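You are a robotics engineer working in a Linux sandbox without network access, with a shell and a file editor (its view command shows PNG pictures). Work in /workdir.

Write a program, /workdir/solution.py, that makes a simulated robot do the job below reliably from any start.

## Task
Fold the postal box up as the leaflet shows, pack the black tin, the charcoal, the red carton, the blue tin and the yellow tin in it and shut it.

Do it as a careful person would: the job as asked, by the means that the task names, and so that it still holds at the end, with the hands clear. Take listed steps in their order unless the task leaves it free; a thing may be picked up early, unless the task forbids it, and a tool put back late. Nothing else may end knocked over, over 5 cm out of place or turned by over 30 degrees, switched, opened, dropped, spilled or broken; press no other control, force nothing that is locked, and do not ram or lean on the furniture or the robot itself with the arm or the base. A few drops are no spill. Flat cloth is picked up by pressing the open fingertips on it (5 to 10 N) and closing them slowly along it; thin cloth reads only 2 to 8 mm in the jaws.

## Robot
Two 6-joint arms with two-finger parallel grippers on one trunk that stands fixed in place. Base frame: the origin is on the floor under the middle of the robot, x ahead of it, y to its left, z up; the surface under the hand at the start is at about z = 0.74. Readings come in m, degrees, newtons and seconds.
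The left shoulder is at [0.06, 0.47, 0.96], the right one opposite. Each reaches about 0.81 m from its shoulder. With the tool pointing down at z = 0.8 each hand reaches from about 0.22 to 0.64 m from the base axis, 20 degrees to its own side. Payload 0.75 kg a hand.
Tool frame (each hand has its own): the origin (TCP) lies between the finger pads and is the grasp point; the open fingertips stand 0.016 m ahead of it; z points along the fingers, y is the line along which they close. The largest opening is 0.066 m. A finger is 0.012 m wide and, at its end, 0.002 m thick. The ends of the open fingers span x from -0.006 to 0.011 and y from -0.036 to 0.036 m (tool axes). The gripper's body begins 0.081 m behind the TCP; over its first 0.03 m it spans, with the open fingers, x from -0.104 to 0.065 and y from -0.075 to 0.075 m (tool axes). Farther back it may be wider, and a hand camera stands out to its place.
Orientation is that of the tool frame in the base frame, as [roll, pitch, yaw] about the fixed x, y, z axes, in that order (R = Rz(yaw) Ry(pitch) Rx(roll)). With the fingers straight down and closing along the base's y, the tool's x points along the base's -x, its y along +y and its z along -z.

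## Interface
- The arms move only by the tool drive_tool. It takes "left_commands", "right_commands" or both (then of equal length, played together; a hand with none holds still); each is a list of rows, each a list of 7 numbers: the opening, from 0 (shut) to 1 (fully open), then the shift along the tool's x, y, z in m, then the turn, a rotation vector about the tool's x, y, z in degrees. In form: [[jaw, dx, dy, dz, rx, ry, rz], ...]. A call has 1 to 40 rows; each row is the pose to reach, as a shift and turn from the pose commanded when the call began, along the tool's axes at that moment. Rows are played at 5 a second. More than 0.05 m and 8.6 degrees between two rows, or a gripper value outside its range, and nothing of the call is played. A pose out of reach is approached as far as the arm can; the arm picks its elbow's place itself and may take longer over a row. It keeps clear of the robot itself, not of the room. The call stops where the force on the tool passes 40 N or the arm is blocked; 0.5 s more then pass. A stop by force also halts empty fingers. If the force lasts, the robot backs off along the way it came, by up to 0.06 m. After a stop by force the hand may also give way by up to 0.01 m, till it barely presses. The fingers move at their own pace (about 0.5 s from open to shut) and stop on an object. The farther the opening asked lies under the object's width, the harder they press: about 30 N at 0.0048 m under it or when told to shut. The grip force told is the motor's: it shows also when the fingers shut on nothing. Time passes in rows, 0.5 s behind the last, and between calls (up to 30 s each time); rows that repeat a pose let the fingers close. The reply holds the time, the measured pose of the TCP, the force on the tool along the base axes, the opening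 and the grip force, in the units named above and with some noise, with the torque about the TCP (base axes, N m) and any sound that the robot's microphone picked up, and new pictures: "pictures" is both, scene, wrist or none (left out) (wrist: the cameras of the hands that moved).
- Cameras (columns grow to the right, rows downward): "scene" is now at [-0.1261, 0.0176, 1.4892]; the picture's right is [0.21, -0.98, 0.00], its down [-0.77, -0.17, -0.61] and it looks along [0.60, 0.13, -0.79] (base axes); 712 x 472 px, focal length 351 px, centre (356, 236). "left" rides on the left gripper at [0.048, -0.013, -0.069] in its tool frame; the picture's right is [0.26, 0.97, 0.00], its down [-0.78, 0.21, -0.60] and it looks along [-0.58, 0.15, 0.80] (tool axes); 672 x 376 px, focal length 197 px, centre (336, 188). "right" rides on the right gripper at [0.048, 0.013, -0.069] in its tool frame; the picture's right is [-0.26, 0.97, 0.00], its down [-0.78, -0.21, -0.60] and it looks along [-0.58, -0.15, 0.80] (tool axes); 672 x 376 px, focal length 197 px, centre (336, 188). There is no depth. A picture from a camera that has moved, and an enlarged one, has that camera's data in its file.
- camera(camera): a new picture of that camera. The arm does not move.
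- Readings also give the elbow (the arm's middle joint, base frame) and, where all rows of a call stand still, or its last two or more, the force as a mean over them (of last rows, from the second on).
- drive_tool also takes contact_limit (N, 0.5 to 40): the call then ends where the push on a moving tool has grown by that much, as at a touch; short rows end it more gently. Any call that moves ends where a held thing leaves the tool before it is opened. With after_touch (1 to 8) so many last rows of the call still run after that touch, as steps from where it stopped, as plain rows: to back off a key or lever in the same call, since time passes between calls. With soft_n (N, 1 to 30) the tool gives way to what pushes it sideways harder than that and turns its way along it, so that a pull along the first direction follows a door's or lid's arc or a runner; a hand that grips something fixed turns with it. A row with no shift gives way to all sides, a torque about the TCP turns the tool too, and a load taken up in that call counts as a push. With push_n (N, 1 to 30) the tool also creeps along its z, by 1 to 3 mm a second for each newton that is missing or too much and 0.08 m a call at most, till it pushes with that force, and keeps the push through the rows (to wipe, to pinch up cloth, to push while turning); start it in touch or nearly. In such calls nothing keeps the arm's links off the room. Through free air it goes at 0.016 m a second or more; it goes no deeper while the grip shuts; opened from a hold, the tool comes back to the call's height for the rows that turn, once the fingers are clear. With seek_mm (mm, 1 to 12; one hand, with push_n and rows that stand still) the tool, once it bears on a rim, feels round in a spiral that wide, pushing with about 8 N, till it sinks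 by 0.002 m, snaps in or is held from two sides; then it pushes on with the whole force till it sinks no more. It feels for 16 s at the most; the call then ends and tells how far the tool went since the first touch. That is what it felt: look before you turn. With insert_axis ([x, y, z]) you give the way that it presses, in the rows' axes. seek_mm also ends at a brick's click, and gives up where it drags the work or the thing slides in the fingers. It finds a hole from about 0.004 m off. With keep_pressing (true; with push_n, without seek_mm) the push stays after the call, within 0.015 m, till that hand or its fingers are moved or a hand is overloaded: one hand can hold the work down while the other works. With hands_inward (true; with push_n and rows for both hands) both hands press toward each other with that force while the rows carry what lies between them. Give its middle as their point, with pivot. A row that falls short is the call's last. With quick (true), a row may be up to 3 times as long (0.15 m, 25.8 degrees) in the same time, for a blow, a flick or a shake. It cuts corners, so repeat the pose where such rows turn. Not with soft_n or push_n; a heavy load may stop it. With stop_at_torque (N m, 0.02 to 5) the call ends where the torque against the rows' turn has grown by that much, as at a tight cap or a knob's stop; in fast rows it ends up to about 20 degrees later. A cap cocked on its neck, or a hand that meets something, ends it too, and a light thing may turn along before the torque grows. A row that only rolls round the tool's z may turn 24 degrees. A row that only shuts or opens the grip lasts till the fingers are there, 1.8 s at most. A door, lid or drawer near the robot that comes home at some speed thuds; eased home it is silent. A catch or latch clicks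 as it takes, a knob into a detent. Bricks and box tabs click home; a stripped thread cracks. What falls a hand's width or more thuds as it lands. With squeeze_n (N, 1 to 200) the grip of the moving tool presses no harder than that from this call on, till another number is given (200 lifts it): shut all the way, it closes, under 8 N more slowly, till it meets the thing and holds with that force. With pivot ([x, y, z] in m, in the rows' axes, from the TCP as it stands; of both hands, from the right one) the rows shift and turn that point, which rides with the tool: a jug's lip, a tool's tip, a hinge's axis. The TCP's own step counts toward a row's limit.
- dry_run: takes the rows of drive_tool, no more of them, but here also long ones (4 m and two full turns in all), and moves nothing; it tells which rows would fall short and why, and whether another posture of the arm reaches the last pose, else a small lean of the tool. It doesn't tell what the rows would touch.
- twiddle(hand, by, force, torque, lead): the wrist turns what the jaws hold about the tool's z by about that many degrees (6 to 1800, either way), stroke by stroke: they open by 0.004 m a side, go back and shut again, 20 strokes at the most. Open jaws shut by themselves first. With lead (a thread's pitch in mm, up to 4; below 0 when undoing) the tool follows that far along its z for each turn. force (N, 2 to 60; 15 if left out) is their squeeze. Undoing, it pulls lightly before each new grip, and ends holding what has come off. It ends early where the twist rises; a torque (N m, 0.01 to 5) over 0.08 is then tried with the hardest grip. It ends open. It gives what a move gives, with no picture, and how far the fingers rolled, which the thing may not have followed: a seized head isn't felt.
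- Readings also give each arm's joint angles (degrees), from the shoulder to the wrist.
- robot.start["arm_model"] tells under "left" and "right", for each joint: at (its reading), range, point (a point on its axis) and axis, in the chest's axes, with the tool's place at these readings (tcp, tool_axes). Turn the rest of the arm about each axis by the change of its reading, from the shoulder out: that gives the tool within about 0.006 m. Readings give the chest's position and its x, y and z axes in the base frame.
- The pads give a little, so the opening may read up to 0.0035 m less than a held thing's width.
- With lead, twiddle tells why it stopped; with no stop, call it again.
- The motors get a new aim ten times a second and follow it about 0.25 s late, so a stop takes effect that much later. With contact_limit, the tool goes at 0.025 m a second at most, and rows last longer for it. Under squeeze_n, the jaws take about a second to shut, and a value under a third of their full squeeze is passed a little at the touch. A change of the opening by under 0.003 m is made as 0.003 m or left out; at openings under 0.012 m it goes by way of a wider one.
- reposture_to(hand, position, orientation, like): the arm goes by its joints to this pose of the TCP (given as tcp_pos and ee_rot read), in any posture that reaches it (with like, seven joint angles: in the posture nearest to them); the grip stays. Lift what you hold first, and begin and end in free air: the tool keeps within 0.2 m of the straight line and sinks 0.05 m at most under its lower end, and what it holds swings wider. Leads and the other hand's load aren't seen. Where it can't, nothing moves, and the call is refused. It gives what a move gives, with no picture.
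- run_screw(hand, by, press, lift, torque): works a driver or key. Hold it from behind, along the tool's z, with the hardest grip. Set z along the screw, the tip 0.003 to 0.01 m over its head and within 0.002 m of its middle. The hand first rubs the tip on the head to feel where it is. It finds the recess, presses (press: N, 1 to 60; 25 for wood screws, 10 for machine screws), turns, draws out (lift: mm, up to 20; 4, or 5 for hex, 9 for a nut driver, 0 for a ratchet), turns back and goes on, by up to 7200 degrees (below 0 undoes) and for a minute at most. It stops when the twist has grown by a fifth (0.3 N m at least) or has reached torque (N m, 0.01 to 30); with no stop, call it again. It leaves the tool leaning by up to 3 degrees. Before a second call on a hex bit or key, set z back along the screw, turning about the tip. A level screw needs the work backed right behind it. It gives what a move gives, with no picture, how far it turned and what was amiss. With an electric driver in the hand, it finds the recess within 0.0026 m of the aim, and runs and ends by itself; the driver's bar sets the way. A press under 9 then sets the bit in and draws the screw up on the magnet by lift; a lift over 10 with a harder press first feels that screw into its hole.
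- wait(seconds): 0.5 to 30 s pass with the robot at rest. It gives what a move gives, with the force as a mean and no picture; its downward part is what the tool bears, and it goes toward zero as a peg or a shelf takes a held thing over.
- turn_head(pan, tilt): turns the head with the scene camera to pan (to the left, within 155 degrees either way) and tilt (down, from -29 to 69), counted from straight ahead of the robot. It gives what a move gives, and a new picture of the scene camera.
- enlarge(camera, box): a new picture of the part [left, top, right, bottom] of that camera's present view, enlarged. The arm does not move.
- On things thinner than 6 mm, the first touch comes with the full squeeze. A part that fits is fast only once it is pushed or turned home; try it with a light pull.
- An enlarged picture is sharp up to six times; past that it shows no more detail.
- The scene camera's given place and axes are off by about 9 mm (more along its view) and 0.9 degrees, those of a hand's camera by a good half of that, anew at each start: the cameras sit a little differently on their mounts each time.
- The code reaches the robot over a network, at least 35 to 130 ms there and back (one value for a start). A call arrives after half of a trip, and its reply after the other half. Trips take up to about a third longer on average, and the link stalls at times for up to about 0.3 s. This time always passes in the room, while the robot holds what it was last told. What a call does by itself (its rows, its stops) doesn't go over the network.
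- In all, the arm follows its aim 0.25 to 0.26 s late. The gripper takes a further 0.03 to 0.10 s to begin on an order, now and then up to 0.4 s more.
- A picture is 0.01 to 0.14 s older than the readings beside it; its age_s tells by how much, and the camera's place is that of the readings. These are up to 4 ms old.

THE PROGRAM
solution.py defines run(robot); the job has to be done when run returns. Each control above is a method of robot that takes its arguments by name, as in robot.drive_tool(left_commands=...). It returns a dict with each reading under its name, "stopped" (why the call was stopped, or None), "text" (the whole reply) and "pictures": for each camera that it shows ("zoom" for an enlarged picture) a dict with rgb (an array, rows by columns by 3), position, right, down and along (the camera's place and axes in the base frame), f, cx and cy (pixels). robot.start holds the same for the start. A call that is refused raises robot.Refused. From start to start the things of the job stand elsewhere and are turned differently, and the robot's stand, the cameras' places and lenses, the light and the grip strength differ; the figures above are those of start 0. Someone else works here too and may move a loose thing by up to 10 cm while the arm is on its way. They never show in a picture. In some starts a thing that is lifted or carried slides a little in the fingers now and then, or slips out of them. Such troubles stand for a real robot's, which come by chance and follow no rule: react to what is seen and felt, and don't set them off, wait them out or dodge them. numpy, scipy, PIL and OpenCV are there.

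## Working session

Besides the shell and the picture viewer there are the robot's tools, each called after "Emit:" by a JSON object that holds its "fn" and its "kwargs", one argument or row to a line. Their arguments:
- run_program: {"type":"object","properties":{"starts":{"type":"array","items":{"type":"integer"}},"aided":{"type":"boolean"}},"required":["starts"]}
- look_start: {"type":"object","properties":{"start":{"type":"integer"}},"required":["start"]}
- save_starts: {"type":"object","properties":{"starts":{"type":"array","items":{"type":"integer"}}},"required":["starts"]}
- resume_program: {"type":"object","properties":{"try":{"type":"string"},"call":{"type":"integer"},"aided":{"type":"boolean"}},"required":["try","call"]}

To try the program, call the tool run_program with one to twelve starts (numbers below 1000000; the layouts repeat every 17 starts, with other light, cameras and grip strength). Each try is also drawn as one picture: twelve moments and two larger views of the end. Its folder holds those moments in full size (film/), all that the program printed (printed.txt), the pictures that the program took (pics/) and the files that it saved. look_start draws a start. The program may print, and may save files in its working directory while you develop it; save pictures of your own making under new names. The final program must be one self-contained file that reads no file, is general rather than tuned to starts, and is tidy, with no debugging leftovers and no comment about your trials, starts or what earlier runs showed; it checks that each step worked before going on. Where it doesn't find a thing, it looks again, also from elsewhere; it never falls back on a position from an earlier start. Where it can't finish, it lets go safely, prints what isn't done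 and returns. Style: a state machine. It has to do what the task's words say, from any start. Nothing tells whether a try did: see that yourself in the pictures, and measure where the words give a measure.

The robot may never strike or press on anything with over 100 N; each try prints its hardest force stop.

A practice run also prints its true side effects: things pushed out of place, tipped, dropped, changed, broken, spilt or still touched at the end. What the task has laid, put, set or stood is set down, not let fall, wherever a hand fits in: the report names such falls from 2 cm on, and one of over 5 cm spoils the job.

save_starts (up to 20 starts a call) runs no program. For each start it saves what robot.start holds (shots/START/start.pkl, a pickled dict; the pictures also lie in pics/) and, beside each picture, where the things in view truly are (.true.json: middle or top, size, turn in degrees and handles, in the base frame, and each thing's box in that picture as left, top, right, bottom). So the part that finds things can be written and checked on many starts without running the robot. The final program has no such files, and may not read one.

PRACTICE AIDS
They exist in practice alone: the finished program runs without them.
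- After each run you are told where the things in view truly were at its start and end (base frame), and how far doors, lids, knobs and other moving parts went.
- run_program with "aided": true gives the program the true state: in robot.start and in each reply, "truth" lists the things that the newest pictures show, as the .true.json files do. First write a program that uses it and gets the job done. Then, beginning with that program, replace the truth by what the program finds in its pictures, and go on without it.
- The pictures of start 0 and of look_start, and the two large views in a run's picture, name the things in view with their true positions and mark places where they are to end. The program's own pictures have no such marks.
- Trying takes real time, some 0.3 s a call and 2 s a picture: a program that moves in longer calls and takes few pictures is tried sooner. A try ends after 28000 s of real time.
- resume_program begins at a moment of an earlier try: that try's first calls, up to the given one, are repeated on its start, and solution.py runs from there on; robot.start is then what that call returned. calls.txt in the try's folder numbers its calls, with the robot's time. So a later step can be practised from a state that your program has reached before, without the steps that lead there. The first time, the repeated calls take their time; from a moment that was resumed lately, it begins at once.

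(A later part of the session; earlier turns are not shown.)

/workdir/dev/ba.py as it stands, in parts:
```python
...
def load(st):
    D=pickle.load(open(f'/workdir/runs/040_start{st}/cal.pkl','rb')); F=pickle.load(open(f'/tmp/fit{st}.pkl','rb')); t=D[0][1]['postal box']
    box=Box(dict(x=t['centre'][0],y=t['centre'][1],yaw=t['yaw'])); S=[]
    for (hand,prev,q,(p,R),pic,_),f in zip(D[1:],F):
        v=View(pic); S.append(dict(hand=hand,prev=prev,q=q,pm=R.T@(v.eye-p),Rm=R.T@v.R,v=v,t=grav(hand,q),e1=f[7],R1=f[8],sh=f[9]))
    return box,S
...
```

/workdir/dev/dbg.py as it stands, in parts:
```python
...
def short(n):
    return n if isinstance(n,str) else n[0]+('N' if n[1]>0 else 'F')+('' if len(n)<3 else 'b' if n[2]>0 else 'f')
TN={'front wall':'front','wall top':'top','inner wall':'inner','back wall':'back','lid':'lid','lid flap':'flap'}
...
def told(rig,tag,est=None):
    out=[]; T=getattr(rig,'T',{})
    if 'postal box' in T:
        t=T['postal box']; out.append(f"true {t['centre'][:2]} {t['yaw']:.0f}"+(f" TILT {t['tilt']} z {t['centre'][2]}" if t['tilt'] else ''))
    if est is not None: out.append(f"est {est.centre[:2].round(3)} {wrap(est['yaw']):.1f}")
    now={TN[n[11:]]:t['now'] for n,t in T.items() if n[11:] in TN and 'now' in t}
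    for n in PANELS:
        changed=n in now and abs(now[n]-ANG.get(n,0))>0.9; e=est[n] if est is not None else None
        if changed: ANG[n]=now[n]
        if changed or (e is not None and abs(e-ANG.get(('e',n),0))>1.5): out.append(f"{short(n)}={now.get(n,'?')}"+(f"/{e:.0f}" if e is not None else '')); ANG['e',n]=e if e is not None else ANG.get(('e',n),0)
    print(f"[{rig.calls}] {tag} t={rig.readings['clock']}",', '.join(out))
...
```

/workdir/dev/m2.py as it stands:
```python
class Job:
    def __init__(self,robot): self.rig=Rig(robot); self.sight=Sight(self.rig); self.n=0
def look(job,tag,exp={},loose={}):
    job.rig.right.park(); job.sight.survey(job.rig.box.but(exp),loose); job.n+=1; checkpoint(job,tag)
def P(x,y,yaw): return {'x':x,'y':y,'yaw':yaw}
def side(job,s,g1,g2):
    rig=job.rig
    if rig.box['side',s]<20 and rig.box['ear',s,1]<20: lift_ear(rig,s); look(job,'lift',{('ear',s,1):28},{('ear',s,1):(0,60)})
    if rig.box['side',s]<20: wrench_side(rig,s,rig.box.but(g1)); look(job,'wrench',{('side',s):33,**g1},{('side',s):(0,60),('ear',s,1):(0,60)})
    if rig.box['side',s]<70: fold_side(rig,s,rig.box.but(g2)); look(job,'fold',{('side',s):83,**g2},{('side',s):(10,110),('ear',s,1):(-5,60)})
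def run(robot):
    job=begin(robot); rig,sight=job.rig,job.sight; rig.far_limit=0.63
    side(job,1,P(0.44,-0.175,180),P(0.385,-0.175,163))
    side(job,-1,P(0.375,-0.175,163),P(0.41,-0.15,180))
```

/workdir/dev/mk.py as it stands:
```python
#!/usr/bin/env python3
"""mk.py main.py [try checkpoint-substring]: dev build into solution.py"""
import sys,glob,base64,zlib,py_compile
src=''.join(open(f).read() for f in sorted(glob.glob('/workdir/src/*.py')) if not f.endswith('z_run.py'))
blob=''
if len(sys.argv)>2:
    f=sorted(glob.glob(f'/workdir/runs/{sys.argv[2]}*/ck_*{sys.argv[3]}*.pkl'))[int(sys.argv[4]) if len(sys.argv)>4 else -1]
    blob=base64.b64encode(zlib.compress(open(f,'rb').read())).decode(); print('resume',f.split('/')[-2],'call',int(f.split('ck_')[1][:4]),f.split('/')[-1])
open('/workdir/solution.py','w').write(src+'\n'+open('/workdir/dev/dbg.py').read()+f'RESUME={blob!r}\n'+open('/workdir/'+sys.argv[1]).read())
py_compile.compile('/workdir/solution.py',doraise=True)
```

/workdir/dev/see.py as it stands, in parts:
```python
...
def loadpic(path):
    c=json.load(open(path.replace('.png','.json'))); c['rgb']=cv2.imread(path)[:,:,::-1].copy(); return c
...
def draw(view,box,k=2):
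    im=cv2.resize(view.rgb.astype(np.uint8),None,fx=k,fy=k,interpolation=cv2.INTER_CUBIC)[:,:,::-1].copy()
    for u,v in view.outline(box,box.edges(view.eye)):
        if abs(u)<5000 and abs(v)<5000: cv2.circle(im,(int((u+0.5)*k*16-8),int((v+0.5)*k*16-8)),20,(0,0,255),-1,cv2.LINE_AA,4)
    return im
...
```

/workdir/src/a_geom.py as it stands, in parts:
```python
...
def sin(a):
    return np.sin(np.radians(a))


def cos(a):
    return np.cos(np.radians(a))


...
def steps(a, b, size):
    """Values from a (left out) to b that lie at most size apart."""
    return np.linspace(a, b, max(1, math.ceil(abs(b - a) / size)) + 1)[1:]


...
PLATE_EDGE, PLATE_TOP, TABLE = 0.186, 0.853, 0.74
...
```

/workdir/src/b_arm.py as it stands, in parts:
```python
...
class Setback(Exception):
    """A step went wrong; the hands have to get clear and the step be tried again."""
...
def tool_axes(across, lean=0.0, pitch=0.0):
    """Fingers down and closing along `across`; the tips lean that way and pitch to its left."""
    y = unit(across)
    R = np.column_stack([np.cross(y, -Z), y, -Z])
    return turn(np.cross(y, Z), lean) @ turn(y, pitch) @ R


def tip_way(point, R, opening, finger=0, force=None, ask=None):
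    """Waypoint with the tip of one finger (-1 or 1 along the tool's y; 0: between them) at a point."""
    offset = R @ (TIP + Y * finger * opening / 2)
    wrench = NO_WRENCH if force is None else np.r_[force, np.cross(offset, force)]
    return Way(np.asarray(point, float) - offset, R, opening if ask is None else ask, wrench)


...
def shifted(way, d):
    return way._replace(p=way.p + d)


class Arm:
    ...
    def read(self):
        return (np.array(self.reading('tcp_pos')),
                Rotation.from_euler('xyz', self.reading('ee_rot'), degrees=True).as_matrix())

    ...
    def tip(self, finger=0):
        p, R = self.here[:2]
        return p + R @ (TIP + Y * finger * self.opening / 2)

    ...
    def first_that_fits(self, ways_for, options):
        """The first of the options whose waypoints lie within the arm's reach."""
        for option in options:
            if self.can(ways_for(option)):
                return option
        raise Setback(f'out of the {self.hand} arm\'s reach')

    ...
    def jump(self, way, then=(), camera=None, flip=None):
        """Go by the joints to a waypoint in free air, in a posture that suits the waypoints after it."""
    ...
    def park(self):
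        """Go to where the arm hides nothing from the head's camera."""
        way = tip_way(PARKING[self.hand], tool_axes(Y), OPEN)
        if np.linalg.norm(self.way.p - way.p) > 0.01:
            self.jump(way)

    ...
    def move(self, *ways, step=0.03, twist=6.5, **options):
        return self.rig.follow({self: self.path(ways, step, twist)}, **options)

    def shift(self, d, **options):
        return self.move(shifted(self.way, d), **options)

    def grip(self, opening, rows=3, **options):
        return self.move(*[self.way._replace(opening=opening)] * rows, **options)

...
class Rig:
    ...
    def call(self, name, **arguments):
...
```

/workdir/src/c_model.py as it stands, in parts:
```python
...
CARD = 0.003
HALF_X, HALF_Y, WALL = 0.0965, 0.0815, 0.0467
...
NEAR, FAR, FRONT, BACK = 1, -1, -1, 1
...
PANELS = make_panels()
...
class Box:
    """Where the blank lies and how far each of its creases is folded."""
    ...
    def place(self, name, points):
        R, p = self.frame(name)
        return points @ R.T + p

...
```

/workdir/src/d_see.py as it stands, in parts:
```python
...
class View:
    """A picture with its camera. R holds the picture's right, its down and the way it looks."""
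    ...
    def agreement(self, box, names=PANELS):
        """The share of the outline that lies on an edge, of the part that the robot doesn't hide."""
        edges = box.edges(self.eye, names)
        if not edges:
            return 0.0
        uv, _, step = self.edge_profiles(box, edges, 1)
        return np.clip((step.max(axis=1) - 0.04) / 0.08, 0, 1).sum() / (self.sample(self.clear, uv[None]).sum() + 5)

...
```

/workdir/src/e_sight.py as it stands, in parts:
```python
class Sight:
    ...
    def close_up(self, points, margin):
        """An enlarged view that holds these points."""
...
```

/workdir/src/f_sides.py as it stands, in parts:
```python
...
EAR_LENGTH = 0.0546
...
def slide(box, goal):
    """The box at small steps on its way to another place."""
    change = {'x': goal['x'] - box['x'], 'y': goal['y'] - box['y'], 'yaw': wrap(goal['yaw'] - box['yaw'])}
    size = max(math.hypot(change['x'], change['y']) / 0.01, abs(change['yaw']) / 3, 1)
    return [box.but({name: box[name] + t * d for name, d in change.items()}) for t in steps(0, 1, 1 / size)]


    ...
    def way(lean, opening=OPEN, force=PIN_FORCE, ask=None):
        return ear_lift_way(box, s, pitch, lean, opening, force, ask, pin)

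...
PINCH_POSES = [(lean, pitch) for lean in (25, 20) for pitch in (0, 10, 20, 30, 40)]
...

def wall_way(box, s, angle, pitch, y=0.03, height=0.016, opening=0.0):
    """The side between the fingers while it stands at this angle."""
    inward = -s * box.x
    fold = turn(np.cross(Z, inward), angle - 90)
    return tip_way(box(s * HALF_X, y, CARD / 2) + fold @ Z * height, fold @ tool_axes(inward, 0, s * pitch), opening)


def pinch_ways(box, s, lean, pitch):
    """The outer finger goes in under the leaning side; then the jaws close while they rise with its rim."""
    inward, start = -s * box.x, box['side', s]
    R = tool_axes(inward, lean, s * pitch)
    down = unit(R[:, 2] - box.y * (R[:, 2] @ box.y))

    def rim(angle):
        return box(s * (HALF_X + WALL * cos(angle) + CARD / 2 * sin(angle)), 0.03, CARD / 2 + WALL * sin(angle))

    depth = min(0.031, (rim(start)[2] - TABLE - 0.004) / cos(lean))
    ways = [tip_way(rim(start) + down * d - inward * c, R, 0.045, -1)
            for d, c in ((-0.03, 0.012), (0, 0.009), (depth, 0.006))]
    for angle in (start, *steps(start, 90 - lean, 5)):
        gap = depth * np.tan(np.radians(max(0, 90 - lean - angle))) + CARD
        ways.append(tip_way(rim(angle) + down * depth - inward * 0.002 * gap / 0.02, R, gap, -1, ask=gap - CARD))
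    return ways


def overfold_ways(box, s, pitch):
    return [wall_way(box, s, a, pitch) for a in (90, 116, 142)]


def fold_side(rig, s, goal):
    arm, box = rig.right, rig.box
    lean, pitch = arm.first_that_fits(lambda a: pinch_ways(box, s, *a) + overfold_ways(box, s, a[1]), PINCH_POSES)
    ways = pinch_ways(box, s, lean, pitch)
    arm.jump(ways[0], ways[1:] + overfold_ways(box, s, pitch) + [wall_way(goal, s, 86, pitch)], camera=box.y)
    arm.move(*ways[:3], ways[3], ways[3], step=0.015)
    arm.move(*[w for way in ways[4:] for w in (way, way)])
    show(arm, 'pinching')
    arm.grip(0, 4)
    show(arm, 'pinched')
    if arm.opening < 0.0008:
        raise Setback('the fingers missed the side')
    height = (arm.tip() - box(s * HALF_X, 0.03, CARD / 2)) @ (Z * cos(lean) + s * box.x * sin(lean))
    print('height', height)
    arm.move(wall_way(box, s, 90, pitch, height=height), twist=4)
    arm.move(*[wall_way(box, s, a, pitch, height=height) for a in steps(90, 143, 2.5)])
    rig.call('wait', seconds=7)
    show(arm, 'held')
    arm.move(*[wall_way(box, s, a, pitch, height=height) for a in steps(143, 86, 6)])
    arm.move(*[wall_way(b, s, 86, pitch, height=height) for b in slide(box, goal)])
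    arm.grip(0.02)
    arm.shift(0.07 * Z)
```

View /workdir/runs/046_start3/pics/185_zoom.png

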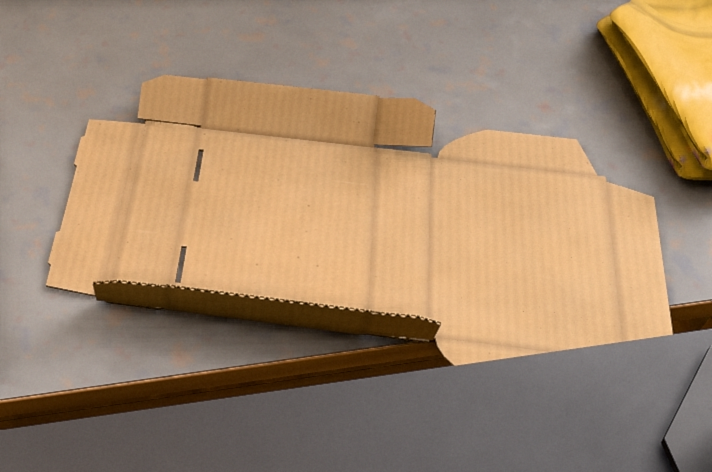

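```bash
cd /workdir; cat dev/see.py dev/fake.py
```

```text
for f in ('a_geom','b_arm','c_model','d_see','e_sight'): exec(open(f'/workdir/src/{f}.py').read())
import pickle,json,copy,time
np.set_printoptions(precision=3, suppress=True, linewidth=200)
def loadpic(path):
    c=json.load(open(path.replace('.png','.json'))); c['rgb']=cv2.imread(path)[:,:,::-1].copy(); return c
def moved(view,x):
    v=copy.copy(view); v.R=from_rotvec(x[:3])@view.R; v.eye=view.eye+x[3:6]; return v
def draw(view,box,k=2):
    im=cv2.resize(view.rgb.astype(np.uint8),None,fx=k,fy=k,interpolation=cv2.INTER_CUBIC)[:,:,::-1].copy()
    for u,v in view.outline(box,box.edges(view.eye)):
        if abs(u)<5000 and abs(v)<5000: cv2.circle(im,(int((u+0.5)*k*16-8),int((v+0.5)*k*16-8)),20,(0,0,255),-1,cv2.LINE_AA,4)
    return im
def sheet(ims,cols=2,path='/tmp/a.png'):
    h=max(i.shape[0] for i in ims); w=max(i.shape[1] for i in ims); rows=(len(ims)+cols-1)//cols; W=np.zeros((h*rows,w*cols,3),np.uint8)
    for i,m in enumerate(ims): W[i//cols*h:i//cols*h+m.shape[0],i%cols*w:i%cols*w+m.shape[1]]=m
    cv2.imwrite(path,W)
import glob
for f in sorted(glob.glob('/workdir/src/*.py')):
    if 'z_run' not in f: exec(open(f).read())
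np.set_printoptions(precision=3, suppress=True, linewidth=200)
class FR: far_limit=0.62; box=None; room=Rig.room
def fake(hand):
    a=Arm.__new__(Arm); a.hand=hand; a.errors=np.zeros(18); a.errors[11]=-0.011; a.flip=np.eye(3); a.rig=FR(); return a
RIGHT,LEFT=fake('right'),fake('left')
def margin(arm,ways): return -min(arm.strain(ways,f) for f in (np.eye(3),turn(Z,180)))
def fmap(title,arm,fn,options,vals={},yaws=(160,180,200),xs=np.arange(0.34,0.501,0.02),ys=(-0.08,-0.13,-0.18,-0.23,-0.28)):
    print(title,' x=',xs.round(2))
    for y in ys:
        row=[]
        for yaw in yaws:
            r=''
            for x in xs:
                b=Box({'x':x,'y':y,'yaw':yaw,**vals}); k=next((i for i,o in enumerate(options) if margin(arm,fn(b,o))>1.5),None); r+='.' if k is None else '0123456789abcdefghijklmnopqrstuvwxyz'[k]
            row.append(r)
        print('  y=%.2f'%y,'   '.join(row))
```

```bash
cd /workdir; cat >> dev/dbg.py <<'E'
def truth(job,*names,tag=''):
    """dev: true angles of the named panels, via small close-ups"""
    rig=job.rig; got={}; extra=''
    for n in names:
        if n in got: continue
        job.sight.close_up(rig.box.place(n,PANELS[n].outline),4)
        got.update({TN[k[11:]]:t['now'] for k,t in rig.T.items() if k[11:] in TN and 'now' in t})
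        if 'postal box' in rig.T: t=rig.T['postal box']; extra=f"{t['centre']} {t['yaw']:.0f} tilt {t['tilt']}"
    print(f'[{rig.calls}] TRUE',tag,extra,', '.join(f"{short(n)}={got.get(n,'?')}/{rig.box[n]:.0f}" for n in names))
    return got
E
python3 - <<'E'
s=open('/workdir/dev/dbg.py').read()
s=s.replace("""out.append(f"{short(n)}={now.get(n,'?')}"+(f"/{e:.0f}" if e is not None else ''))""","""out.append(f"{short(n)}={now.get(n,'')}"+(f"/{e:.0f}" if e is not None else ''))""")
open('/workdir/dev/dbg.py','w').write(s)
s=open('/workdir/dev/m2.py').read()
s=s.replace("{('side',s):(0,60),('ear',s,1):(0,60)})","{('side',s):(0,38),('ear',s,1):(0,60)}); truth(job,('side',s),('ear',s,1))")
s=s.replace("{('side',s):(10,110),('ear',s,1):(-5,60)})","{('side',s):(10,110),('ear',s,1):(-5,60)}); truth(job,('side',s),('ear',s,1),('ear',s,-1))")
open('/workdir/dev/m2.py','w').write(s)
E
dev/mk.py dev/m2.py 046_start3 lift
```

```text
resume 046_start3 call 143 ck_0143_lift.pkl
```

Emit:
{"fn": "resume_program", "kwargs": {
  "try": "046_start3",
  "call": 143,
  "aided": true
}}

```text
start 3: the program ran to its end; ended at 249 s after 29 calls; force stops 0; side effects: none; picture: runs/047_start3/film.png
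truly, at the start (base frame, m): postal box middle [0.441, -0.193, 0.742], turned -150.0 degrees; black tin middle [0.546, 0.134, 0.758], turned -84.0 degrees; postal box inside top [0.442, -0.195, 0.743], turned -150.0 degrees; charcoal middle [0.471, 0.135, 0.758], turned -91.0 degrees; red carton middle [0.406, 0.135, 0.757], turned -98.0 degrees; blue tin middle [0.342, 0.172, 0.758], turned -91.0 degrees; yellow tin middle [0.311, 0.103, 0.758], turned -91.0 degrees; postal box right front ear middle [0.283, -0.162, 0.742], turned to -0.0 degrees (shut 90.0, open 0.0); postal box front wall middle [0.387, -0.102, 0.742], turned to -0.0 degrees (shut 90.0, open 0.0); postal box wall top middle [0.373, -0.079, 0.742], turned to 0.0 degrees (shut 90.0, open 0.0); postal box inner wall middle [0.36, -0.055, 0.742], turned to 0.0 degrees (shut 90.0, open 0.0); order board middle [0.426, 0.135, 0.744], turned -91.0 degrees; postal box right side middle [0.337, -0.255, 0.742], turned to -0.0 degrees (shut 90.0, open 0.0); postal box left front ear middle [0.49, -0.04, 0.742], turned to -0.0 degrees (shut 90.0, open 0.0); top rail middle [0.35, 0.35, 0.746], turned -90.0 degrees; picture ledge middle [0.505, 0.272, 0.748], turned 0.0 degrees
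truly, at the end (base frame, m): postal box middle [0.407, -0.154, 0.742], turned 180.0 degrees; black tin middle [0.546, 0.134, 0.758], turned -84.0 degrees; postal box inside top [0.407, -0.155, 0.743], turned 180.0 degrees; charcoal middle [0.471, 0.135, 0.758], turned -91.0 degrees; red carton middle [0.406, 0.135, 0.757], turned -98.0 degrees; blue tin middle [0.342, 0.172, 0.758], turned -91.0 degrees; yellow tin middle [0.311, 0.103, 0.758], turned -91.0 degrees; ledge peg middle [0.333, 0.49, 0.747], turned -90.0 degrees; wing nut middle [0.335, 0.542, 0.749], turned -90.0 degrees; top rail middle [0.35, 0.35, 0.746], turned -90.0 degrees; folded yellow painting shirt middle [0.46, -0.625, 0.771], turned -89.0 degrees; wing nut middle [0.335, 0.608, 0.749], turned -90.0 degrees; postal box lid flap middle [0.406, -0.456, 0.742], turned to 0.3 degrees (shut 90.0, open 0.0); folded yellow painting shirt middle [0.47, -0.62, 0.75], turned -91.0 degrees; easel foot middle [0.5, 0.42, 0.766], turned -90.0 degrees; ledge peg middle [0.333, 0.66, 0.747], turned -90.0 degrees
truly, parts that move: postal box right front ear turns from 90 (shut) to 0 (open) degrees: -0 at the start, -7 to -0 on the way, -0.9 at the end; postal box front wall turns from 90 (shut) to 0 (open) degrees: -0 at the start, -0 to 2.1 on the way, 0.6 at the end; postal box wall top turns from 90 (shut) to 0 (open) degrees: 0 at the start, 0 to 1 on the way, 0.6 at the end; postal box inner wall turns from 90 (shut) to 0 (open) degrees: 0 at the start, 0 to 0.1 on the way, 0.1 at the end; postal box right side turns from 90 (shut) to 0 (open) degrees: -0 at the start, -0 to 139.5 on the way, 81.4 at the end; postal box left front ear turns from 90 (shut) to 0 (open) degrees: -0 at the start, -1.8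 to 1.1 on the way, -1.1 at the end; postal box lid flap turns from 90 (shut) to 0 (open) degrees: 0 at the start, 0 to 0.3 on the way, 0.3 at the end; postal box right back ear turns from 90 (shut) to 0 (open) degrees: 27.9 at the start, -8.2 to 27.9 on the way, 2.5 at the end
   ear gripped r err [-0.4  0.2 -0.6] [-0.2  0.  -0. ] F [0.2, -0.6, 5.7] w 0.0414 33.4
   wrenched r err [ 0.4  0.9 -0.3] [ 0.5 -0.2 -0.1] F [1.6, 0.8, 5.8] w 0.0414 32.9
[154] survey t=216.0 true [0.374, -0.176] 163, est [ 0.374 -0.177] 163.1, sideF=/32
[156] TRUE  [0.374, -0.176, 0.741] 163 tilt 0 sideF=?/32, earFb=?/28
   pinching r err [1.5 2.1 5.5] [ 0.5 -0.3 -0.1] F [14.8, 4.8, 0.6] w 0.0025 33.2
   pinched r err [1.4 2.1 5.8] [ 0.5 -0.6 -0.2] F [-2.2, -1.1, 13.5] w 0.0022 33.0
height 0.028268580021451262
   held r err [2.2 3.  5.6] [ 0.6 -0.9  0.1] F [-0.4, 1.3, 8.2] w 0.0029 33.0
[169] survey t=248.9 true [0.407, -0.154] 180, est [ 0.406 -0.155] -179.9, earNb=/3, sideF=/71, earFb=/10
[172] TRUE  [0.407, -0.154, 0.742] 180 tilt 0 sideF=?/71, earFb=?/10, earFf=?/0
```

```bash
cd /workdir; cat > dev/ov.py <<'E'
"""ov.py RUN CK PIC : overlay of the checkpoint's box on a zoom picture"""
import sys,glob
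exec(open('/workdir/dev/see.py').read())
def ck(run,tag,i=-1):
    d=pickle.load(open(sorted(glob.glob(f'/workdir/runs/{run}*/ck_*{tag}*.pkl'))[i],'rb')); return d,Box(d['rig']['box'][1])
def zoom(run,n,d):
    f=[f for f in sorted(glob.glob(f'/workdir/runs/{run}*/pics/*_zoom.png'))][n]; return View(loadpic(f),*d['pose'])
if __name__=='__main__':
    d,box=ck(sys.argv[1],sys.argv[2]); v=zoom(sys.argv[1],int(sys.argv[3]),d); print({k:round(x,3) for k,x in box.values.items() if abs(x)>0.01},v.agreement(box))
    cv2.imwrite('/tmp/a.png',draw(v,box,1.6))
E
ls runs/047_start3/pics/*.png; python3 dev/ov.py 047 fold -4
```

```text
runs/047_start3/pics/175_zoom.png
runs/047_start3/pics/187_zoom.png
runs/047_start3/pics/188_zoom.png
runs/047_start3/pics/189_zoom.png
runs/047_start3/pics/205_zoom.png
runs/047_start3/pics/206_zoom.png
runs/047_start3/pics/207_zoom.png
runs/047_start3/pics/208_zoom.png
{('side', 1): np.float64(84.356), ('ear', 1, 1): np.float64(3.357), ('side', -1): np.float64(70.616), ('ear', -1, 1): np.float64(9.808), 'z': 0.74, 'x': np.float64(0.406), 'y': np.float64(-0.155), 'yaw': np.float64(180.112)} 0.8317853
```

View /tmp/a.png

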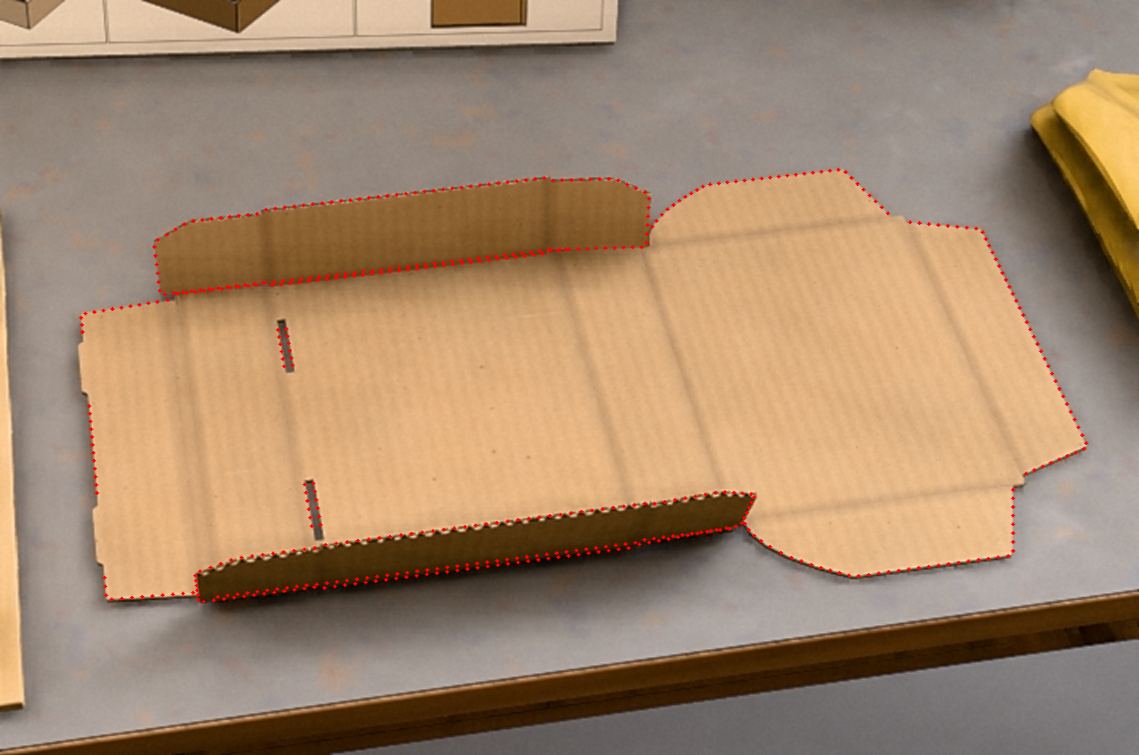

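```bash
cd /workdir; python3 - <<'E'
s=open('/workdir/dev/dbg.py').read()
a=s.index('def truth(job')
s=s[:a]+'''def truth(rig,tag='',*names):
    """dev: true angles of the panels near the hands"""
    rig.call('enlarge',camera='scene',box=[150,100,600,400]); T=rig.T
    got={TN[k[11:]]:t['now'] for k,t in T.items() if k[11:] in TN and 'now' in t}; t=T.get('postal box')
    print(f'   [{rig.calls}] TRUE',tag,f"{t['centre']} {t['yaw']:.0f} tilt {t['tilt']}" if t else '',' '.join(f"{short(n)}={a}" for n,a in got.items() if abs(a)>1.5 or n in names))
    return got
_show=show
def show(arm,tag='',T=True):
    _show(arm,tag)
    if T: truth(arm.rig)
'''
open('/workdir/dev/dbg.py','w').write(s)
s=open('/workdir/dev/m2.py').read()
s=s.replace("; truth(job,('side',s),('ear',s,1))","").replace("; truth(job,('side',s),('ear',s,1),('ear',s,-1))","")
s=s.replace("job.rig.right.park(); job.sight.survey","truth(job.rig,tag); job.rig.right.park(); job.sight.survey")
open('/workdir/dev/m2.py','w').write(s)
s=open('/workdir/src/f_sides.py').read()
s=s.replace('''def wall_way(box, s, angle, pitch, y=0.03, height=0.016, opening=0.0):''','''def wall_way(box, s, angle, pitch, y=0.03, height=0.016, opening=0.0, force=0):''')
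s=s.replace("fold @ tool_axes(inward, 0, s * pitch), opening)","fold @ tool_axes(inward, 0, s * pitch), opening,\n                   force=-force * Z)")
s=s.replace("height = (arm.tip() - box(s * HALF_X, 0.03, CARD / 2)) @ (Z * cos(lean) + s * box.x * sin(lean))","height = (arm.tip()[2] - TABLE - CARD / 2) / cos(lean)")
s=s.replace("arm.move(*[wall_way(box, s, a, pitch, height=height) for a in steps(90, 143, 2.5)])","show(arm, 'upright')\n    arm.move(*[wall_way(box, s, a, pitch, height=height, force=a / 30) for a in steps(90, 143, 2.5)])")
open('/workdir/src/f_sides.py','w').write(s)
E
dev/mk.py dev/m2.py 047_start3 wrench
```

```text
resume 047_start3 call 154 ck_0154_wrench.pkl
```

Emit:
{"fn": "resume_program", "kwargs": {
  "try": "047_start3",
  "call": 154,
  "aided": true
}}

```text
start 3: the program ran to its end; ended at 250 s after 19 calls; force stops 0; side effects: none; picture: runs/048_start3/film.png
truly, at the start (base frame, m): postal box middle [0.441, -0.193, 0.742], turned -150.0 degrees; black tin middle [0.546, 0.134, 0.758], turned -84.0 degrees; postal box inside top [0.442, -0.195, 0.743], turned -150.0 degrees; charcoal middle [0.471, 0.135, 0.758], turned -91.0 degrees; red carton middle [0.406, 0.135, 0.757], turned -98.0 degrees; blue tin middle [0.342, 0.172, 0.758], turned -91.0 degrees; yellow tin middle [0.311, 0.103, 0.758], turned -91.0 degrees; postal box right front ear middle [0.283, -0.162, 0.742], turned to -0.0 degrees (shut 90.0, open 0.0); postal box front wall middle [0.387, -0.102, 0.742], turned to -0.0 degrees (shut 90.0, open 0.0); postal box wall top middle [0.373, -0.079, 0.742], turned to 0.0 degrees (shut 90.0, open 0.0); postal box inner wall middle [0.36, -0.055, 0.742], turned to 0.0 degrees (shut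 90.0, open 0.0); order board middle [0.426, 0.135, 0.744], turned -91.0 degrees; postal box right side middle [0.337, -0.255, 0.742], turned to -0.0 degrees (shut 90.0, open 0.0); postal box left front ear middle [0.49, -0.04, 0.742], turned to -0.0 degrees (shut 90.0, open 0.0); top rail middle [0.35, 0.35, 0.746], turned -90.0 degrees; picture ledge middle [0.505, 0.272, 0.748], turned 0.0 degrees
truly, at the end (base frame, m): postal box middle [0.411, -0.149, 0.742], turned -180.0 degrees; black tin middle [0.546, 0.134, 0.758], turned -84.0 degrees; postal box inside top [0.411, -0.151, 0.743], turned -180.0 degrees; charcoal middle [0.471, 0.135, 0.758], turned -91.0 degrees; red carton middle [0.406, 0.135, 0.757], turned -98.0 degrees; blue tin middle [0.342, 0.172, 0.758], turned -91.0 degrees; yellow tin middle [0.311, 0.103, 0.758], turned -91.0 degrees; ledge peg middle [0.333, 0.49, 0.747], turned -90.0 degrees; wing nut middle [0.335, 0.542, 0.749], turned -90.0 degrees; top rail middle [0.35, 0.35, 0.746], turned -90.0 degrees; folded yellow painting shirt middle [0.46, -0.625, 0.771], turned -89.0 degrees; wing nut middle [0.335, 0.608, 0.749], turned -90.0 degrees; folded yellow painting shirt middle [0.47, -0.62, 0.75], turned -91.0 degrees; postal box lid flap middle [0.411, -0.451, 0.742], turned to 0.3 degrees (shut 90.0, open 0.0); easel foot middle [0.5, 0.42, 0.766], turned -90.0 degrees; ledge peg middle [0.333, 0.66, 0.747], turned -90.0 degrees
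truly, parts that move: postal box right front ear turns from 90 (shut) to 0 (open) degrees: -0 at the start, -0 to -0 on the way, -0 at the end; postal box front wall turns from 90 (shut) to 0 (open) degrees: -0 at the start, -0 to 1.6 on the way, 0.6 at the end; postal box wall top turns from 90 (shut) to 0 (open) degrees: 0 at the start, -0.1 to 0.9 on the way, -0.1 at the end; postal box inner wall turns from 90 (shut) to 0 (open) degrees: 0 at the start, 0 to 0 on the way, 0 at the end; postal box right side turns from 90 (shut) to 0 (open) degrees: -0 at the start, -0 to 81.8 on the way, 81.5 at the end; postal box left front ear turns from 90 (shut) to 0 (open) degrees: -0 at the start, -0 to 1.1 on the way, 0.3 at the end; postal box lid flap turns from 90 (shut) to 0 (open) degrees: 0.3 at the start, 0.3 to 0.3 on the way, 0.3 at the end; postal box left back ear turns from 90 (shut) to 0 (open) degrees: 29.6 at the start, 24.5 to 30 on the way, 24.5 at the end
   TEXT stopped in row 4 (right hand): the held thing left the tool; the commanded pose is now the measured one
   pinching r err [ 6.4  2.1 10.7] [ 0.7 -1.6 -0.2] F [16.1, 5.8, -4.0] w 0.0029 27.0
   [159] TRUE  [0.369, -0.171, 0.742] 163 tilt 0 sideF=55.0 earFb=29.8
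   pinched r err [ 4.9  1.7 10.1] [ 0.5 -1.3 -0.2] F [1.4, -1.1, 5.9] w 0.0029 26.8
   [161] TRUE  [0.367, -0.171, 0.741] 163 tilt 0 sideF=55.9 earFb=29.8
height 0.03370878607369241
   upright r err [ 5.1  3.7 11.8] [ 0.7 -1.3  0.1] F [10.1, 6.8, -2.9] w 0.0029 27.1
   [163] TRUE  [0.372, -0.17, 0.746] 163 tilt 3 sideF=76.5 earFb=29.8 sideN=81.6
   held r err [10.9 -0.2 20.8] [ 0.2 -2.6  0. ] F [3.0, -2.8, 20.2] w 0.005 32.7
   [166] TRUE  [0.37, -0.171, 0.743] 162 tilt 1 sideF=106.5 earFb=25.2 back=-6.2 front=1.6 sideN=81.6 earNb=2.4
   [171] TRUE fold [0.411, -0.149, 0.742] -180 tilt 0 sideF=61.8 earFb=24.5 sideN=81.5
[173] survey t=250.2 true [0.411, -0.149] -180, est [ 0.41 -0.15] -179.6, sideF=/62, earFb=/21
```

```bash
cd /workdir; python3 - <<'E'
s=open('/workdir/src/f_sides.py').read()
a=s.index("def overfold_ways")
s=s[:a]+'''def overfold_way(box, s, angle, pitch, height=0.016):
    """A raised back ear stands on the back wall like a foot till the side leans far enough to flatten it."""
    foot = EAR_LENGTH * sin(max(0, box['ear', s, BACK])) * np.interp(angle, (90, 126, 144), (0, 0.6, 0))
    return shifted(wall_way(box, s, angle, pitch, height=height, force=np.interp(angle, (126, 144), (0, 4))), foot * Z)


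def fold_side(rig, s, goal):
    """A side that lies low can only be pinched near its rim, which is enough to raise it for a second, deep pinch."""
    arm, box = rig.right, rig.box
    far, rest = (145, 86) if box['side', s] > 42 else (98, 62)

    def ways_for(lean, pitch):
        return (pinch_ways(box, s, min(lean, 90 - box['side', s]), pitch)
                + [overfold_way(box, s, a, pitch) for a in (90, far)] + [wall_way(goal, s, 90, pitch)])

    lean, pitch = arm.first_that_fits(lambda a: ways_for(*a), PINCH_POSES)
    ways = ways_for(lean, pitch)
    arm.jump(ways[0], ways[1:], camera=box.y)
    arm.move(*ways[:3], ways[3], ways[3], step=0.015)
    arm.move(*[w for way in ways[4:-3] for w in (way, way)])
    arm.grip(0, 4)
    show(arm, 'pinched')
    if arm.opening < 0.0008:
        raise Setback('the fingers missed the side')
    lean = min(lean, 90 - box['side', s])
    height = max(0.016, (arm.tip()[2] - TABLE - CARD / 2) / cos(lean))
    print('height', height)
    arm.move(*[overfold_way(box, s, a, pitch, height) for a in steps(90 - lean, min(far,126), 2.5)])
    show(arm, 'half')
    arm.move(*[overfold_way(box, s, a, pitch, height) for a in steps(min(far,126), far, 2.5)])
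    rig.call('wait', seconds=7)
    show(arm, 'held')
    arm.move(*[wall_way(box, s, a, pitch, height=height) for a in steps(far, max(rest, 90 - lean), 6)])
    arm.move(*[wall_way(b, s, max(rest, 90 - lean), pitch, height=height) for b in slide(box, goal)])
    arm.grip(0.024)
    arm.shift(0.03 * Z - 0.04 * arm.way.R[:, 2])
'''
open('/workdir/src/f_sides.py','w').write(s)
s=open('/workdir/dev/m2.py').read()
s=s.replace("    if rig.box['side',s]<70:","    if rig.box['side',s]<42: fold_side(rig,s,rig.box); look(job,'raise',{('side',s):55},{('side',s):(42,110),('ear',s,1):(-5,60)})\n    if rig.box['side',s]<70:")
open('/workdir/dev/m2.py','w').write(s)
E
dev/mk.py dev/m2.py 047_start3 wrench
```

```text
resume 047_start3 call 154 ck_0154_wrench.pkl
```

Emit:
{"fn": "resume_program", "kwargs": {
  "try": "047_start3",
  "call": 154,
  "aided": true
}}

```text
start 3: the program ran to its end; ended at 277 s after 34 calls; force stops 0; side effects: none; picture: runs/049_start3/film.png
truly, at the start (base frame, m): postal box middle [0.441, -0.193, 0.742], turned -150.0 degrees; black tin middle [0.546, 0.134, 0.758], turned -84.0 degrees; postal box inside top [0.442, -0.195, 0.743], turned -150.0 degrees; charcoal middle [0.471, 0.135, 0.758], turned -91.0 degrees; red carton middle [0.406, 0.135, 0.757], turned -98.0 degrees; blue tin middle [0.342, 0.172, 0.758], turned -91.0 degrees; yellow tin middle [0.311, 0.103, 0.758], turned -91.0 degrees; postal box right front ear middle [0.283, -0.162, 0.742], turned to -0.0 degrees (shut 90.0, open 0.0); postal box front wall middle [0.387, -0.102, 0.742], turned to -0.0 degrees (shut 90.0, open 0.0); postal box wall top middle [0.373, -0.079, 0.742], turned to 0.0 degrees (shut 90.0, open 0.0); postal box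 inner wall middle [0.36, -0.055, 0.742], turned to 0.0 degrees (shut 90.0, open 0.0); order board middle [0.426, 0.135, 0.744], turned -91.0 degrees; postal box right side middle [0.337, -0.255, 0.742], turned to -0.0 degrees (shut 90.0, open 0.0); postal box left front ear middle [0.49, -0.04, 0.742], turned to -0.0 degrees (shut 90.0, open 0.0); top rail middle [0.35, 0.35, 0.746], turned -90.0 degrees; picture ledge middle [0.505, 0.272, 0.748], turned 0.0 degrees
truly, at the end (base frame, m): postal box middle [0.412, -0.153, 0.742], turned -180.0 degrees; black tin middle [0.546, 0.134, 0.758], turned -84.0 degrees; postal box inside top [0.412, -0.155, 0.743], turned -180.0 degrees; charcoal middle [0.471, 0.135, 0.758], turned -91.0 degrees; red carton middle [0.406, 0.135, 0.757], turned -98.0 degrees; blue tin middle [0.342, 0.172, 0.758], turned -91.0 degrees; yellow tin middle [0.311, 0.103, 0.758], turned -91.0 degrees; ledge peg middle [0.333, 0.49, 0.747], turned -90.0 degrees; wing nut middle [0.335, 0.542, 0.749], turned -90.0 degrees; top rail middle [0.35, 0.35, 0.746], turned -90.0 degrees; folded yellow painting shirt middle [0.46, -0.625, 0.771], turned -89.0 degrees; wing nut middle [0.335, 0.608, 0.749], turned -90.0 degrees; folded yellow painting shirt middle [0.47, -0.62, 0.75], turned -91.0 degrees; postal box lid flap middle [0.413, -0.455, 0.742], turned to 0.3 degrees (shut 90.0, open 0.0); easel foot middle [0.5, 0.42, 0.766], turned -90.0 degrees; ledge peg middle [0.333, 0.66, 0.747], turned -90.0 degrees
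truly, parts that move: postal box right front ear turns from 90 (shut) to 0 (open) degrees: -0 at the start, -0 to -0 on the way, -0 at the end; postal box front wall turns from 90 (shut) to 0 (open) degrees: -0 at the start, -0 to 0.8 on the way, 0.8 at the end; postal box wall top turns from 90 (shut) to 0 (open) degrees: 0 at the start, 0 to 0.9 on the way, 0.6 at the end; postal box inner wall turns from 90 (shut) to 0 (open) degrees: 0 at the start, 0 to 0 on the way, 0 at the end; postal box right side turns from 90 (shut) to 0 (open) degrees: -0 at the start, -0 to 81.7 on the way, 81.5 at the end; postal box left front ear turns from 90 (shut) to 0 (open) degrees: -0 at the start, -18.6 to 1 on the way, -5.9 at the end; postal box lid flap turns from 90 (shut) to 0 (open) degrees: 0.3 at the start, 0.3 to 0.3 on the way, 0.3 at the end; postal box left side turns from 90 (shut) to 0 (open) degrees: 32.4 at the start, 24.9 to 144.5 on the way, 85.1 at the end
   pinched r err [1.6 1.9 4.7] [ 0.4 -0.7 -0.1] F [0.9, 1.3, 9.2] w 0.0018 33.0
   [159] TRUE  [0.373, -0.173, 0.741] 163 tilt 0 sideF=63.5 earFb=29.8 sideN=81.7
height 0.02784706924856749
   half r err [1.3 1.1 0.8] [ 0.3 -0.   0.3] F [10.7, 5.9, -2.7] w 0.0018 33.1
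   [161] TRUE  [0.376, -0.175, 0.744] 163 tilt 1 sideF=95.4 earFb=29.8 sideN=81.6
   held r err [0.5 0.8 1.9] [ 0.2 -0.1  0.3] F [6.3, 5.0, -2.5] w 0.0018 33.1
   [164] TRUE  [0.375, -0.175, 0.744] 163 tilt 1 sideF=95.6 earFb=29.7 sideN=81.6
   [169] TRUE raise [0.373, -0.175, 0.742] 163 tilt 0 sideF=55.1 earFb=29.7
[171] survey t=244.3 true [0.373, -0.175] 163, est [ 0.373 -0.176] 163.4, sideF=/57, earFb=/24
   pinched r err [2.7 3.3 9.6] [ 0.7 -0.8  0. ] F [10.8, 5.2, 18.0] w 0.0025 33.2
   [176] TRUE  [0.369, -0.17, 0.741] 163 tilt 0 sideF=60.5 earFb=29.7 sideN=81.5
height 0.026863702284519703
   half r err [ 0.4  0.3 -0.6] [ 0.1  0.2 -0.1] F [1.0, 0.0, 3.2] w 0.0022 33.0
   [178] TRUE  [0.376, -0.175, 0.748] 162 tilt 3 sideF=121.2 earFb=10.9 back=-5.4 sideN=81.5 earNb=2.4
   held r err [-0.9  0.1  0.6] [ 0.2 -0.2 -0. ] F [-0.3, 2.0, 9.8] w 0.0018 33.2
   [181] TRUE  [0.377, -0.175, 0.741] 162 tilt 0 sideF=144.5 earFb=-20.9 earFf=-18.6 sideN=81.5 earNb=2.5
   [186] TRUE fold [0.412, -0.153, 0.742] -180 tilt 0 sideF=85.1 earFb=-3.2 earFf=-5.9 sideN=81.5
[188] survey t=276.4 true [0.412, -0.153] -180, est [ 0.411 -0.154] -179.5, sideF=/83, earFb=/-5
```

```bash
cd /workdir; python3 - <<'E'
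s=open('/workdir/src/f_sides.py').read()
a=s.index("    depth = min(0.031"); b=s.index("def overfold_way(")
s=s[:a]+'''    def way(angle, depth, slack):
        gap = reach * np.tan(np.radians(max(0, 90 - lean - angle))) + CARD
        return tip_way(rim(angle) + down * depth - inward * slack / 2, R, gap + slack, -1, ask=gap + slack - CARD * (slack < 0.003))

    reach = min(0.031, (rim(start)[2] - TABLE - 0.004) / cos(lean))
    return ([way(start, d, slack) for d, slack in ((-0.03, 0.022), (0, 0.018), (reach, 0.014), (reach, 0.014),
                                                   (reach, 0.014), (reach, 0.008), (reach, 0.004))]
            + [way(a, reach, 0) for a in (start, *steps(start, 90 - lean, 2.5))])


'''+s[b:]
s=s.replace('''    arm.move(*ways[:3], ways[3], ways[3], step=0.015)
    arm.move(*[w for way in ways[4:-3] for w in (way, way)])
''','''    arm.move(*ways[:7], step=0.015)
    show(arm, 'deep')
    arm.move(*ways[7:-3])
''')
open('/workdir/src/f_sides.py','w').write(s)
E
dev/mk.py dev/m2.py 047_start3 wrench; cat dev/s3.py | head -70
```

```text
resume 047_start3 call 154 ck_0154_wrench.pkl
def outward(hand,p): return unit((p-SHOULDER[hand])*[1,1,0])
def anchor(arm,p,force,camera,least=20):
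    n=outward(arm.hand,p)
    ways=lambda lean: [tip_way(p+Z*h,tool_axes(n,lean),0) for h in (0.07,0.0)]
    lean=arm.first_that_fits(lambda a: [shifted(w,n*0.015) for w in ways(a)],range(least,50,5)); top,low=ways(lean); print('anchor lean',lean)
    arm.jump(top,[low],camera); arm.grip(0.0,2); arm.move(top,shifted(low,Z*0.009),step=0.02); z=arm.land()[2]; arm.press(-force*Z); show(arm,'anchored'); return z
def unanchor(arm):
    arm.move(arm.way._replace(wrench=NO_WRENCH)); arm.shift(Z*0.08)
def fold_ear(rig,box,s,t,z0):
    arm=rig.right; box.c[2]=z0; up=turn(np.cross(Z,-s*box.x),-5)@Z
    hinge=box(s*0.0965,t*0.078,0.0015)+up*0.026; sign=s*t
    def at(e,tilt,ask=0.0):
        Q=turn(up,sign*e); lean=turn(np.cross(outward('right',hinge),Z),tilt)
        return tip_way(hinge+Q@(t*box.y*0.03),lean@Q@tool_axes(-s*box.x,0),0,0,None,ask)
    tilt=arm.first_that_fits(lambda a:[shifted(at(0,a),Z*0.05)]+[at(e,a) for e in range(0,131,26)],range(0,21,3)); print('tilt',tilt)
    top=shifted(at(0,tilt,0.04),Z*0.05)
    arm.jump(top,[at(e,tilt) for e in range(0,131,26)],camera=t*box.y*0-box.y); arm.move(top,at(0,tilt,0.04),step=0.02); arm.grip(0,4)
    arm.move(*[at(e,tilt) for e in steps(0,132,6)],*[at(132,tilt)]*18); show(arm,'twisted'); truth(rig,'twisted')
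    arm.move(*[at(e,tilt) for e in steps(132,80,6)]); arm.grip(0.025); arm.shift(Z*0.06); truth(rig,'ear done')
def ears(rig,z0):
    box=truth(rig); anchor(rig.left,box(0.065,-0.163,0.003),10,-box.x)
    for s,t in ((1,1),(-1,1),(-1,-1)): fold_ear(rig,truth(rig),s,t,z0)
    rig.right.shift(-Y*0.1+Z*0.03); unanchor(rig.left)
    box=truth(rig); anchor(rig.left,box(-0.065,-0.163,0.003),10,box.x)
    fold_ear(rig,truth(rig),1,-1,z0); unanchor(rig.left)
```

Emit:
{"fn": "resume_program", "kwargs": {
  "try": "047_start3",
  "call": 154,
  "aided": true
}}

```text
start 3: the program ran to its end; ended at 280 s after 38 calls; force stops 0; side effects: none; picture: runs/050_start3/film.png
truly, at the start (base frame, m): postal box middle [0.441, -0.193, 0.742], turned -150.0 degrees; black tin middle [0.546, 0.134, 0.758], turned -84.0 degrees; postal box inside top [0.442, -0.195, 0.743], turned -150.0 degrees; charcoal middle [0.471, 0.135, 0.758], turned -91.0 degrees; red carton middle [0.406, 0.135, 0.757], turned -98.0 degrees; blue tin middle [0.342, 0.172, 0.758], turned -91.0 degrees; yellow tin middle [0.311, 0.103, 0.758], turned -91.0 degrees; postal box right front ear middle [0.283, -0.162, 0.742], turned to -0.0 degrees (shut 90.0, open 0.0); postal box front wall middle [0.387, -0.102, 0.742], turned to -0.0 degrees (shut 90.0, open 0.0); postal box wall top middle [0.373, -0.079, 0.742], turned to 0.0 degrees (shut 90.0, open 0.0); postal box inner wall middle [0.36, -0.055, 0.742], turned to 0.0 degrees (shut 90.0, open 0.0); order board middle [0.426, 0.135, 0.744], turned -91.0 degrees; postal box right side middle [0.337, -0.255, 0.742], turned to -0.0 degrees (shut 90.0, open 0.0); postal box left front ear middle [0.49, -0.04, 0.742],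 turned to -0.0 degrees (shut 90.0, open 0.0); top rail middle [0.35, 0.35, 0.746], turned -90.0 degrees; picture ledge middle [0.505, 0.272, 0.748], turned 0.0 degrees
truly, at the end (base frame, m): postal box middle [0.412, -0.152, 0.742], turned -180.0 degrees; black tin middle [0.546, 0.134, 0.758], turned -84.0 degrees; postal box inside top [0.412, -0.154, 0.743], turned -180.0 degrees; charcoal middle [0.471, 0.135, 0.758], turned -91.0 degrees; red carton middle [0.406, 0.135, 0.757], turned -98.0 degrees; blue tin middle [0.342, 0.172, 0.758], turned -91.0 degrees; yellow tin middle [0.311, 0.103, 0.758], turned -91.0 degrees; ledge peg middle [0.333, 0.49, 0.747], turned -90.0 degrees; wing nut middle [0.335, 0.542, 0.749], turned -90.0 degrees; top rail middle [0.35, 0.35, 0.746], turned -90.0 degrees; folded yellow painting shirt middle [0.46, -0.625, 0.771], turned -89.0 degrees; wing nut middle [0.335, 0.608, 0.749], turned -90.0 degrees; folded yellow painting shirt middle [0.47, -0.62, 0.75], turned -91.0 degrees; postal box lid flap middle [0.412, -0.454, 0.742], turned to 0.3 degrees (shut 90.0, open 0.0); easel foot middle [0.5, 0.42, 0.766], turned -90.0 degrees; ledge peg middle [0.333, 0.66, 0.747], turned -90.0 degrees
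truly, parts that move: postal box right front ear turns from 90 (shut) to 0 (open) degrees: -0 at the start, -0 to -0 on the way, -0 at the end; postal box front wall turns from 90 (shut) to 0 (open) degrees: -0 at the start, -0 to 1.1 on the way, 1 at the end; postal box wall top turns from 90 (shut) to 0 (open) degrees: 0 at the start, 0 to 0.9 on the way, 0.7 at the end; postal box inner wall turns from 90 (shut) to 0 (open) degrees: 0 at the start, 0 to 0 on the way, 0 at the end; postal box right side turns from 90 (shut) to 0 (open) degrees: -0 at the start, -0 to 81.6 on the way, 81.3 at the end; postal box left front ear turns from 90 (shut) to 0 (open) degrees: -0 at the start, -14.6 to 1 on the way, -0.9 at the end; postal box lid flap turns from 90 (shut) to 0 (open) degrees: 0.3 at the start, 0.3 to 0.3 on the way, 0.3 at the end; postal box left side turns from 90 (shut) to 0 (open) degrees: 32.4 at the start, 32.4 to 143.1 on the way, 84.2 at the end
   deep r err [-0.6  0.  -2.2] [-0.   0.   0.1] F [1.5, 0.4, 2.6] w 0.0234 0.1
   [157] TRUE  [0.374, -0.176, 0.741] 163 tilt 0 sideF=32.4 earFb=29.8
   TEXT stopped in row 9 (right hand): the held thing left the tool; the commanded pose is now the measured one
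   TEXT stopped in row 3 (right hand): the held thing left the tool; the commanded pose is now the measured one
   pinched r err [4.7 1.4 9.1] [ 0.6 -1.1 -0.2] F [-2.9, -2.5, 3.0] w 0.0018 33.0
   [162] TRUE  [0.381, -0.175, 0.748] 163 tilt 4 sideF=60.8 earFb=29.8 sideN=81.4
height 0.03263111880606373
   half r err [ 6.   2.6 10.7] [ 0.8 -1.   0.2] F [10.5, 6.0, -3.7] w 0.0018 32.8
   [164] TRUE  [0.38, -0.173, 0.755] 163 tilt 8 sideF=89.2 earFb=29.8 sideN=81.4
   held r err [3.6 1.2 7.2] [ 0.5 -1.  -0. ] F [-0.5, -1.0, 2.8] w 0.0018 33.3
   [167] TRUE  [0.379, -0.174, 0.754] 162 tilt 7 sideF=90.8 earFb=29.8 sideN=81.4
   [172] TRUE raise [0.381, -0.177, 0.742] 163 tilt 0 sideF=52.1 earFb=29.7
[174] survey t=247.0 true [0.381, -0.177] 163, est [ 0.381 -0.178] 163.4, sideF=/54, earFb=/22
   deep r err [ 0.5 -0.1 -0.8] [ 0.2 -0.   0.1] F [0.1, 0.2, 2.7] w 0.0126 0.0
   [177] TRUE  [0.381, -0.177, 0.742] 163 tilt 0 sideF=52.1 earFb=29.7 sideN=81.4
   pinched r err [-0.7 -0.3  0.5] [ 0.   0.1 -0.1] F [7.5, 2.8, -6.2] w 0.0018 27.8
   [180] TRUE  [0.381, -0.177, 0.742] 163 tilt 0 sideF=63.9 earFb=29.7 sideN=81.3
height 0.016966404478121696
   half r err [1.  0.  0.1] [-0.1  0.1 -0. ] F [3.2, 1.4, 3.1] w 0.0022 28.0
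   [182] TRUE  [0.383, -0.177, 0.749] 163 tilt 3 sideF=120.6 earFb=12.3 back=-6.0 sideN=81.3 earNb=2.5
   held r err [-0.9 -0.7 -0.7] [ 0.1  0.1 -0.4] F [0.4, 0.2, 8.4] w 0.0022 28.4
   [185] TRUE  [0.382, -0.176, 0.741] 162 tilt 0 sideF=143.1 earFb=-17.6 earFf=-14.6 sideN=81.3 earNb=2.5
   [190] TRUE fold [0.412, -0.152, 0.742] -180 tilt 0 sideF=84.2 earFb=-3.2 sideN=81.3
[192] survey t=280.2 true [0.412, -0.152] -180, est [ 0.411 -0.153] -179.6, sideF=/82, earFb=/-5
```

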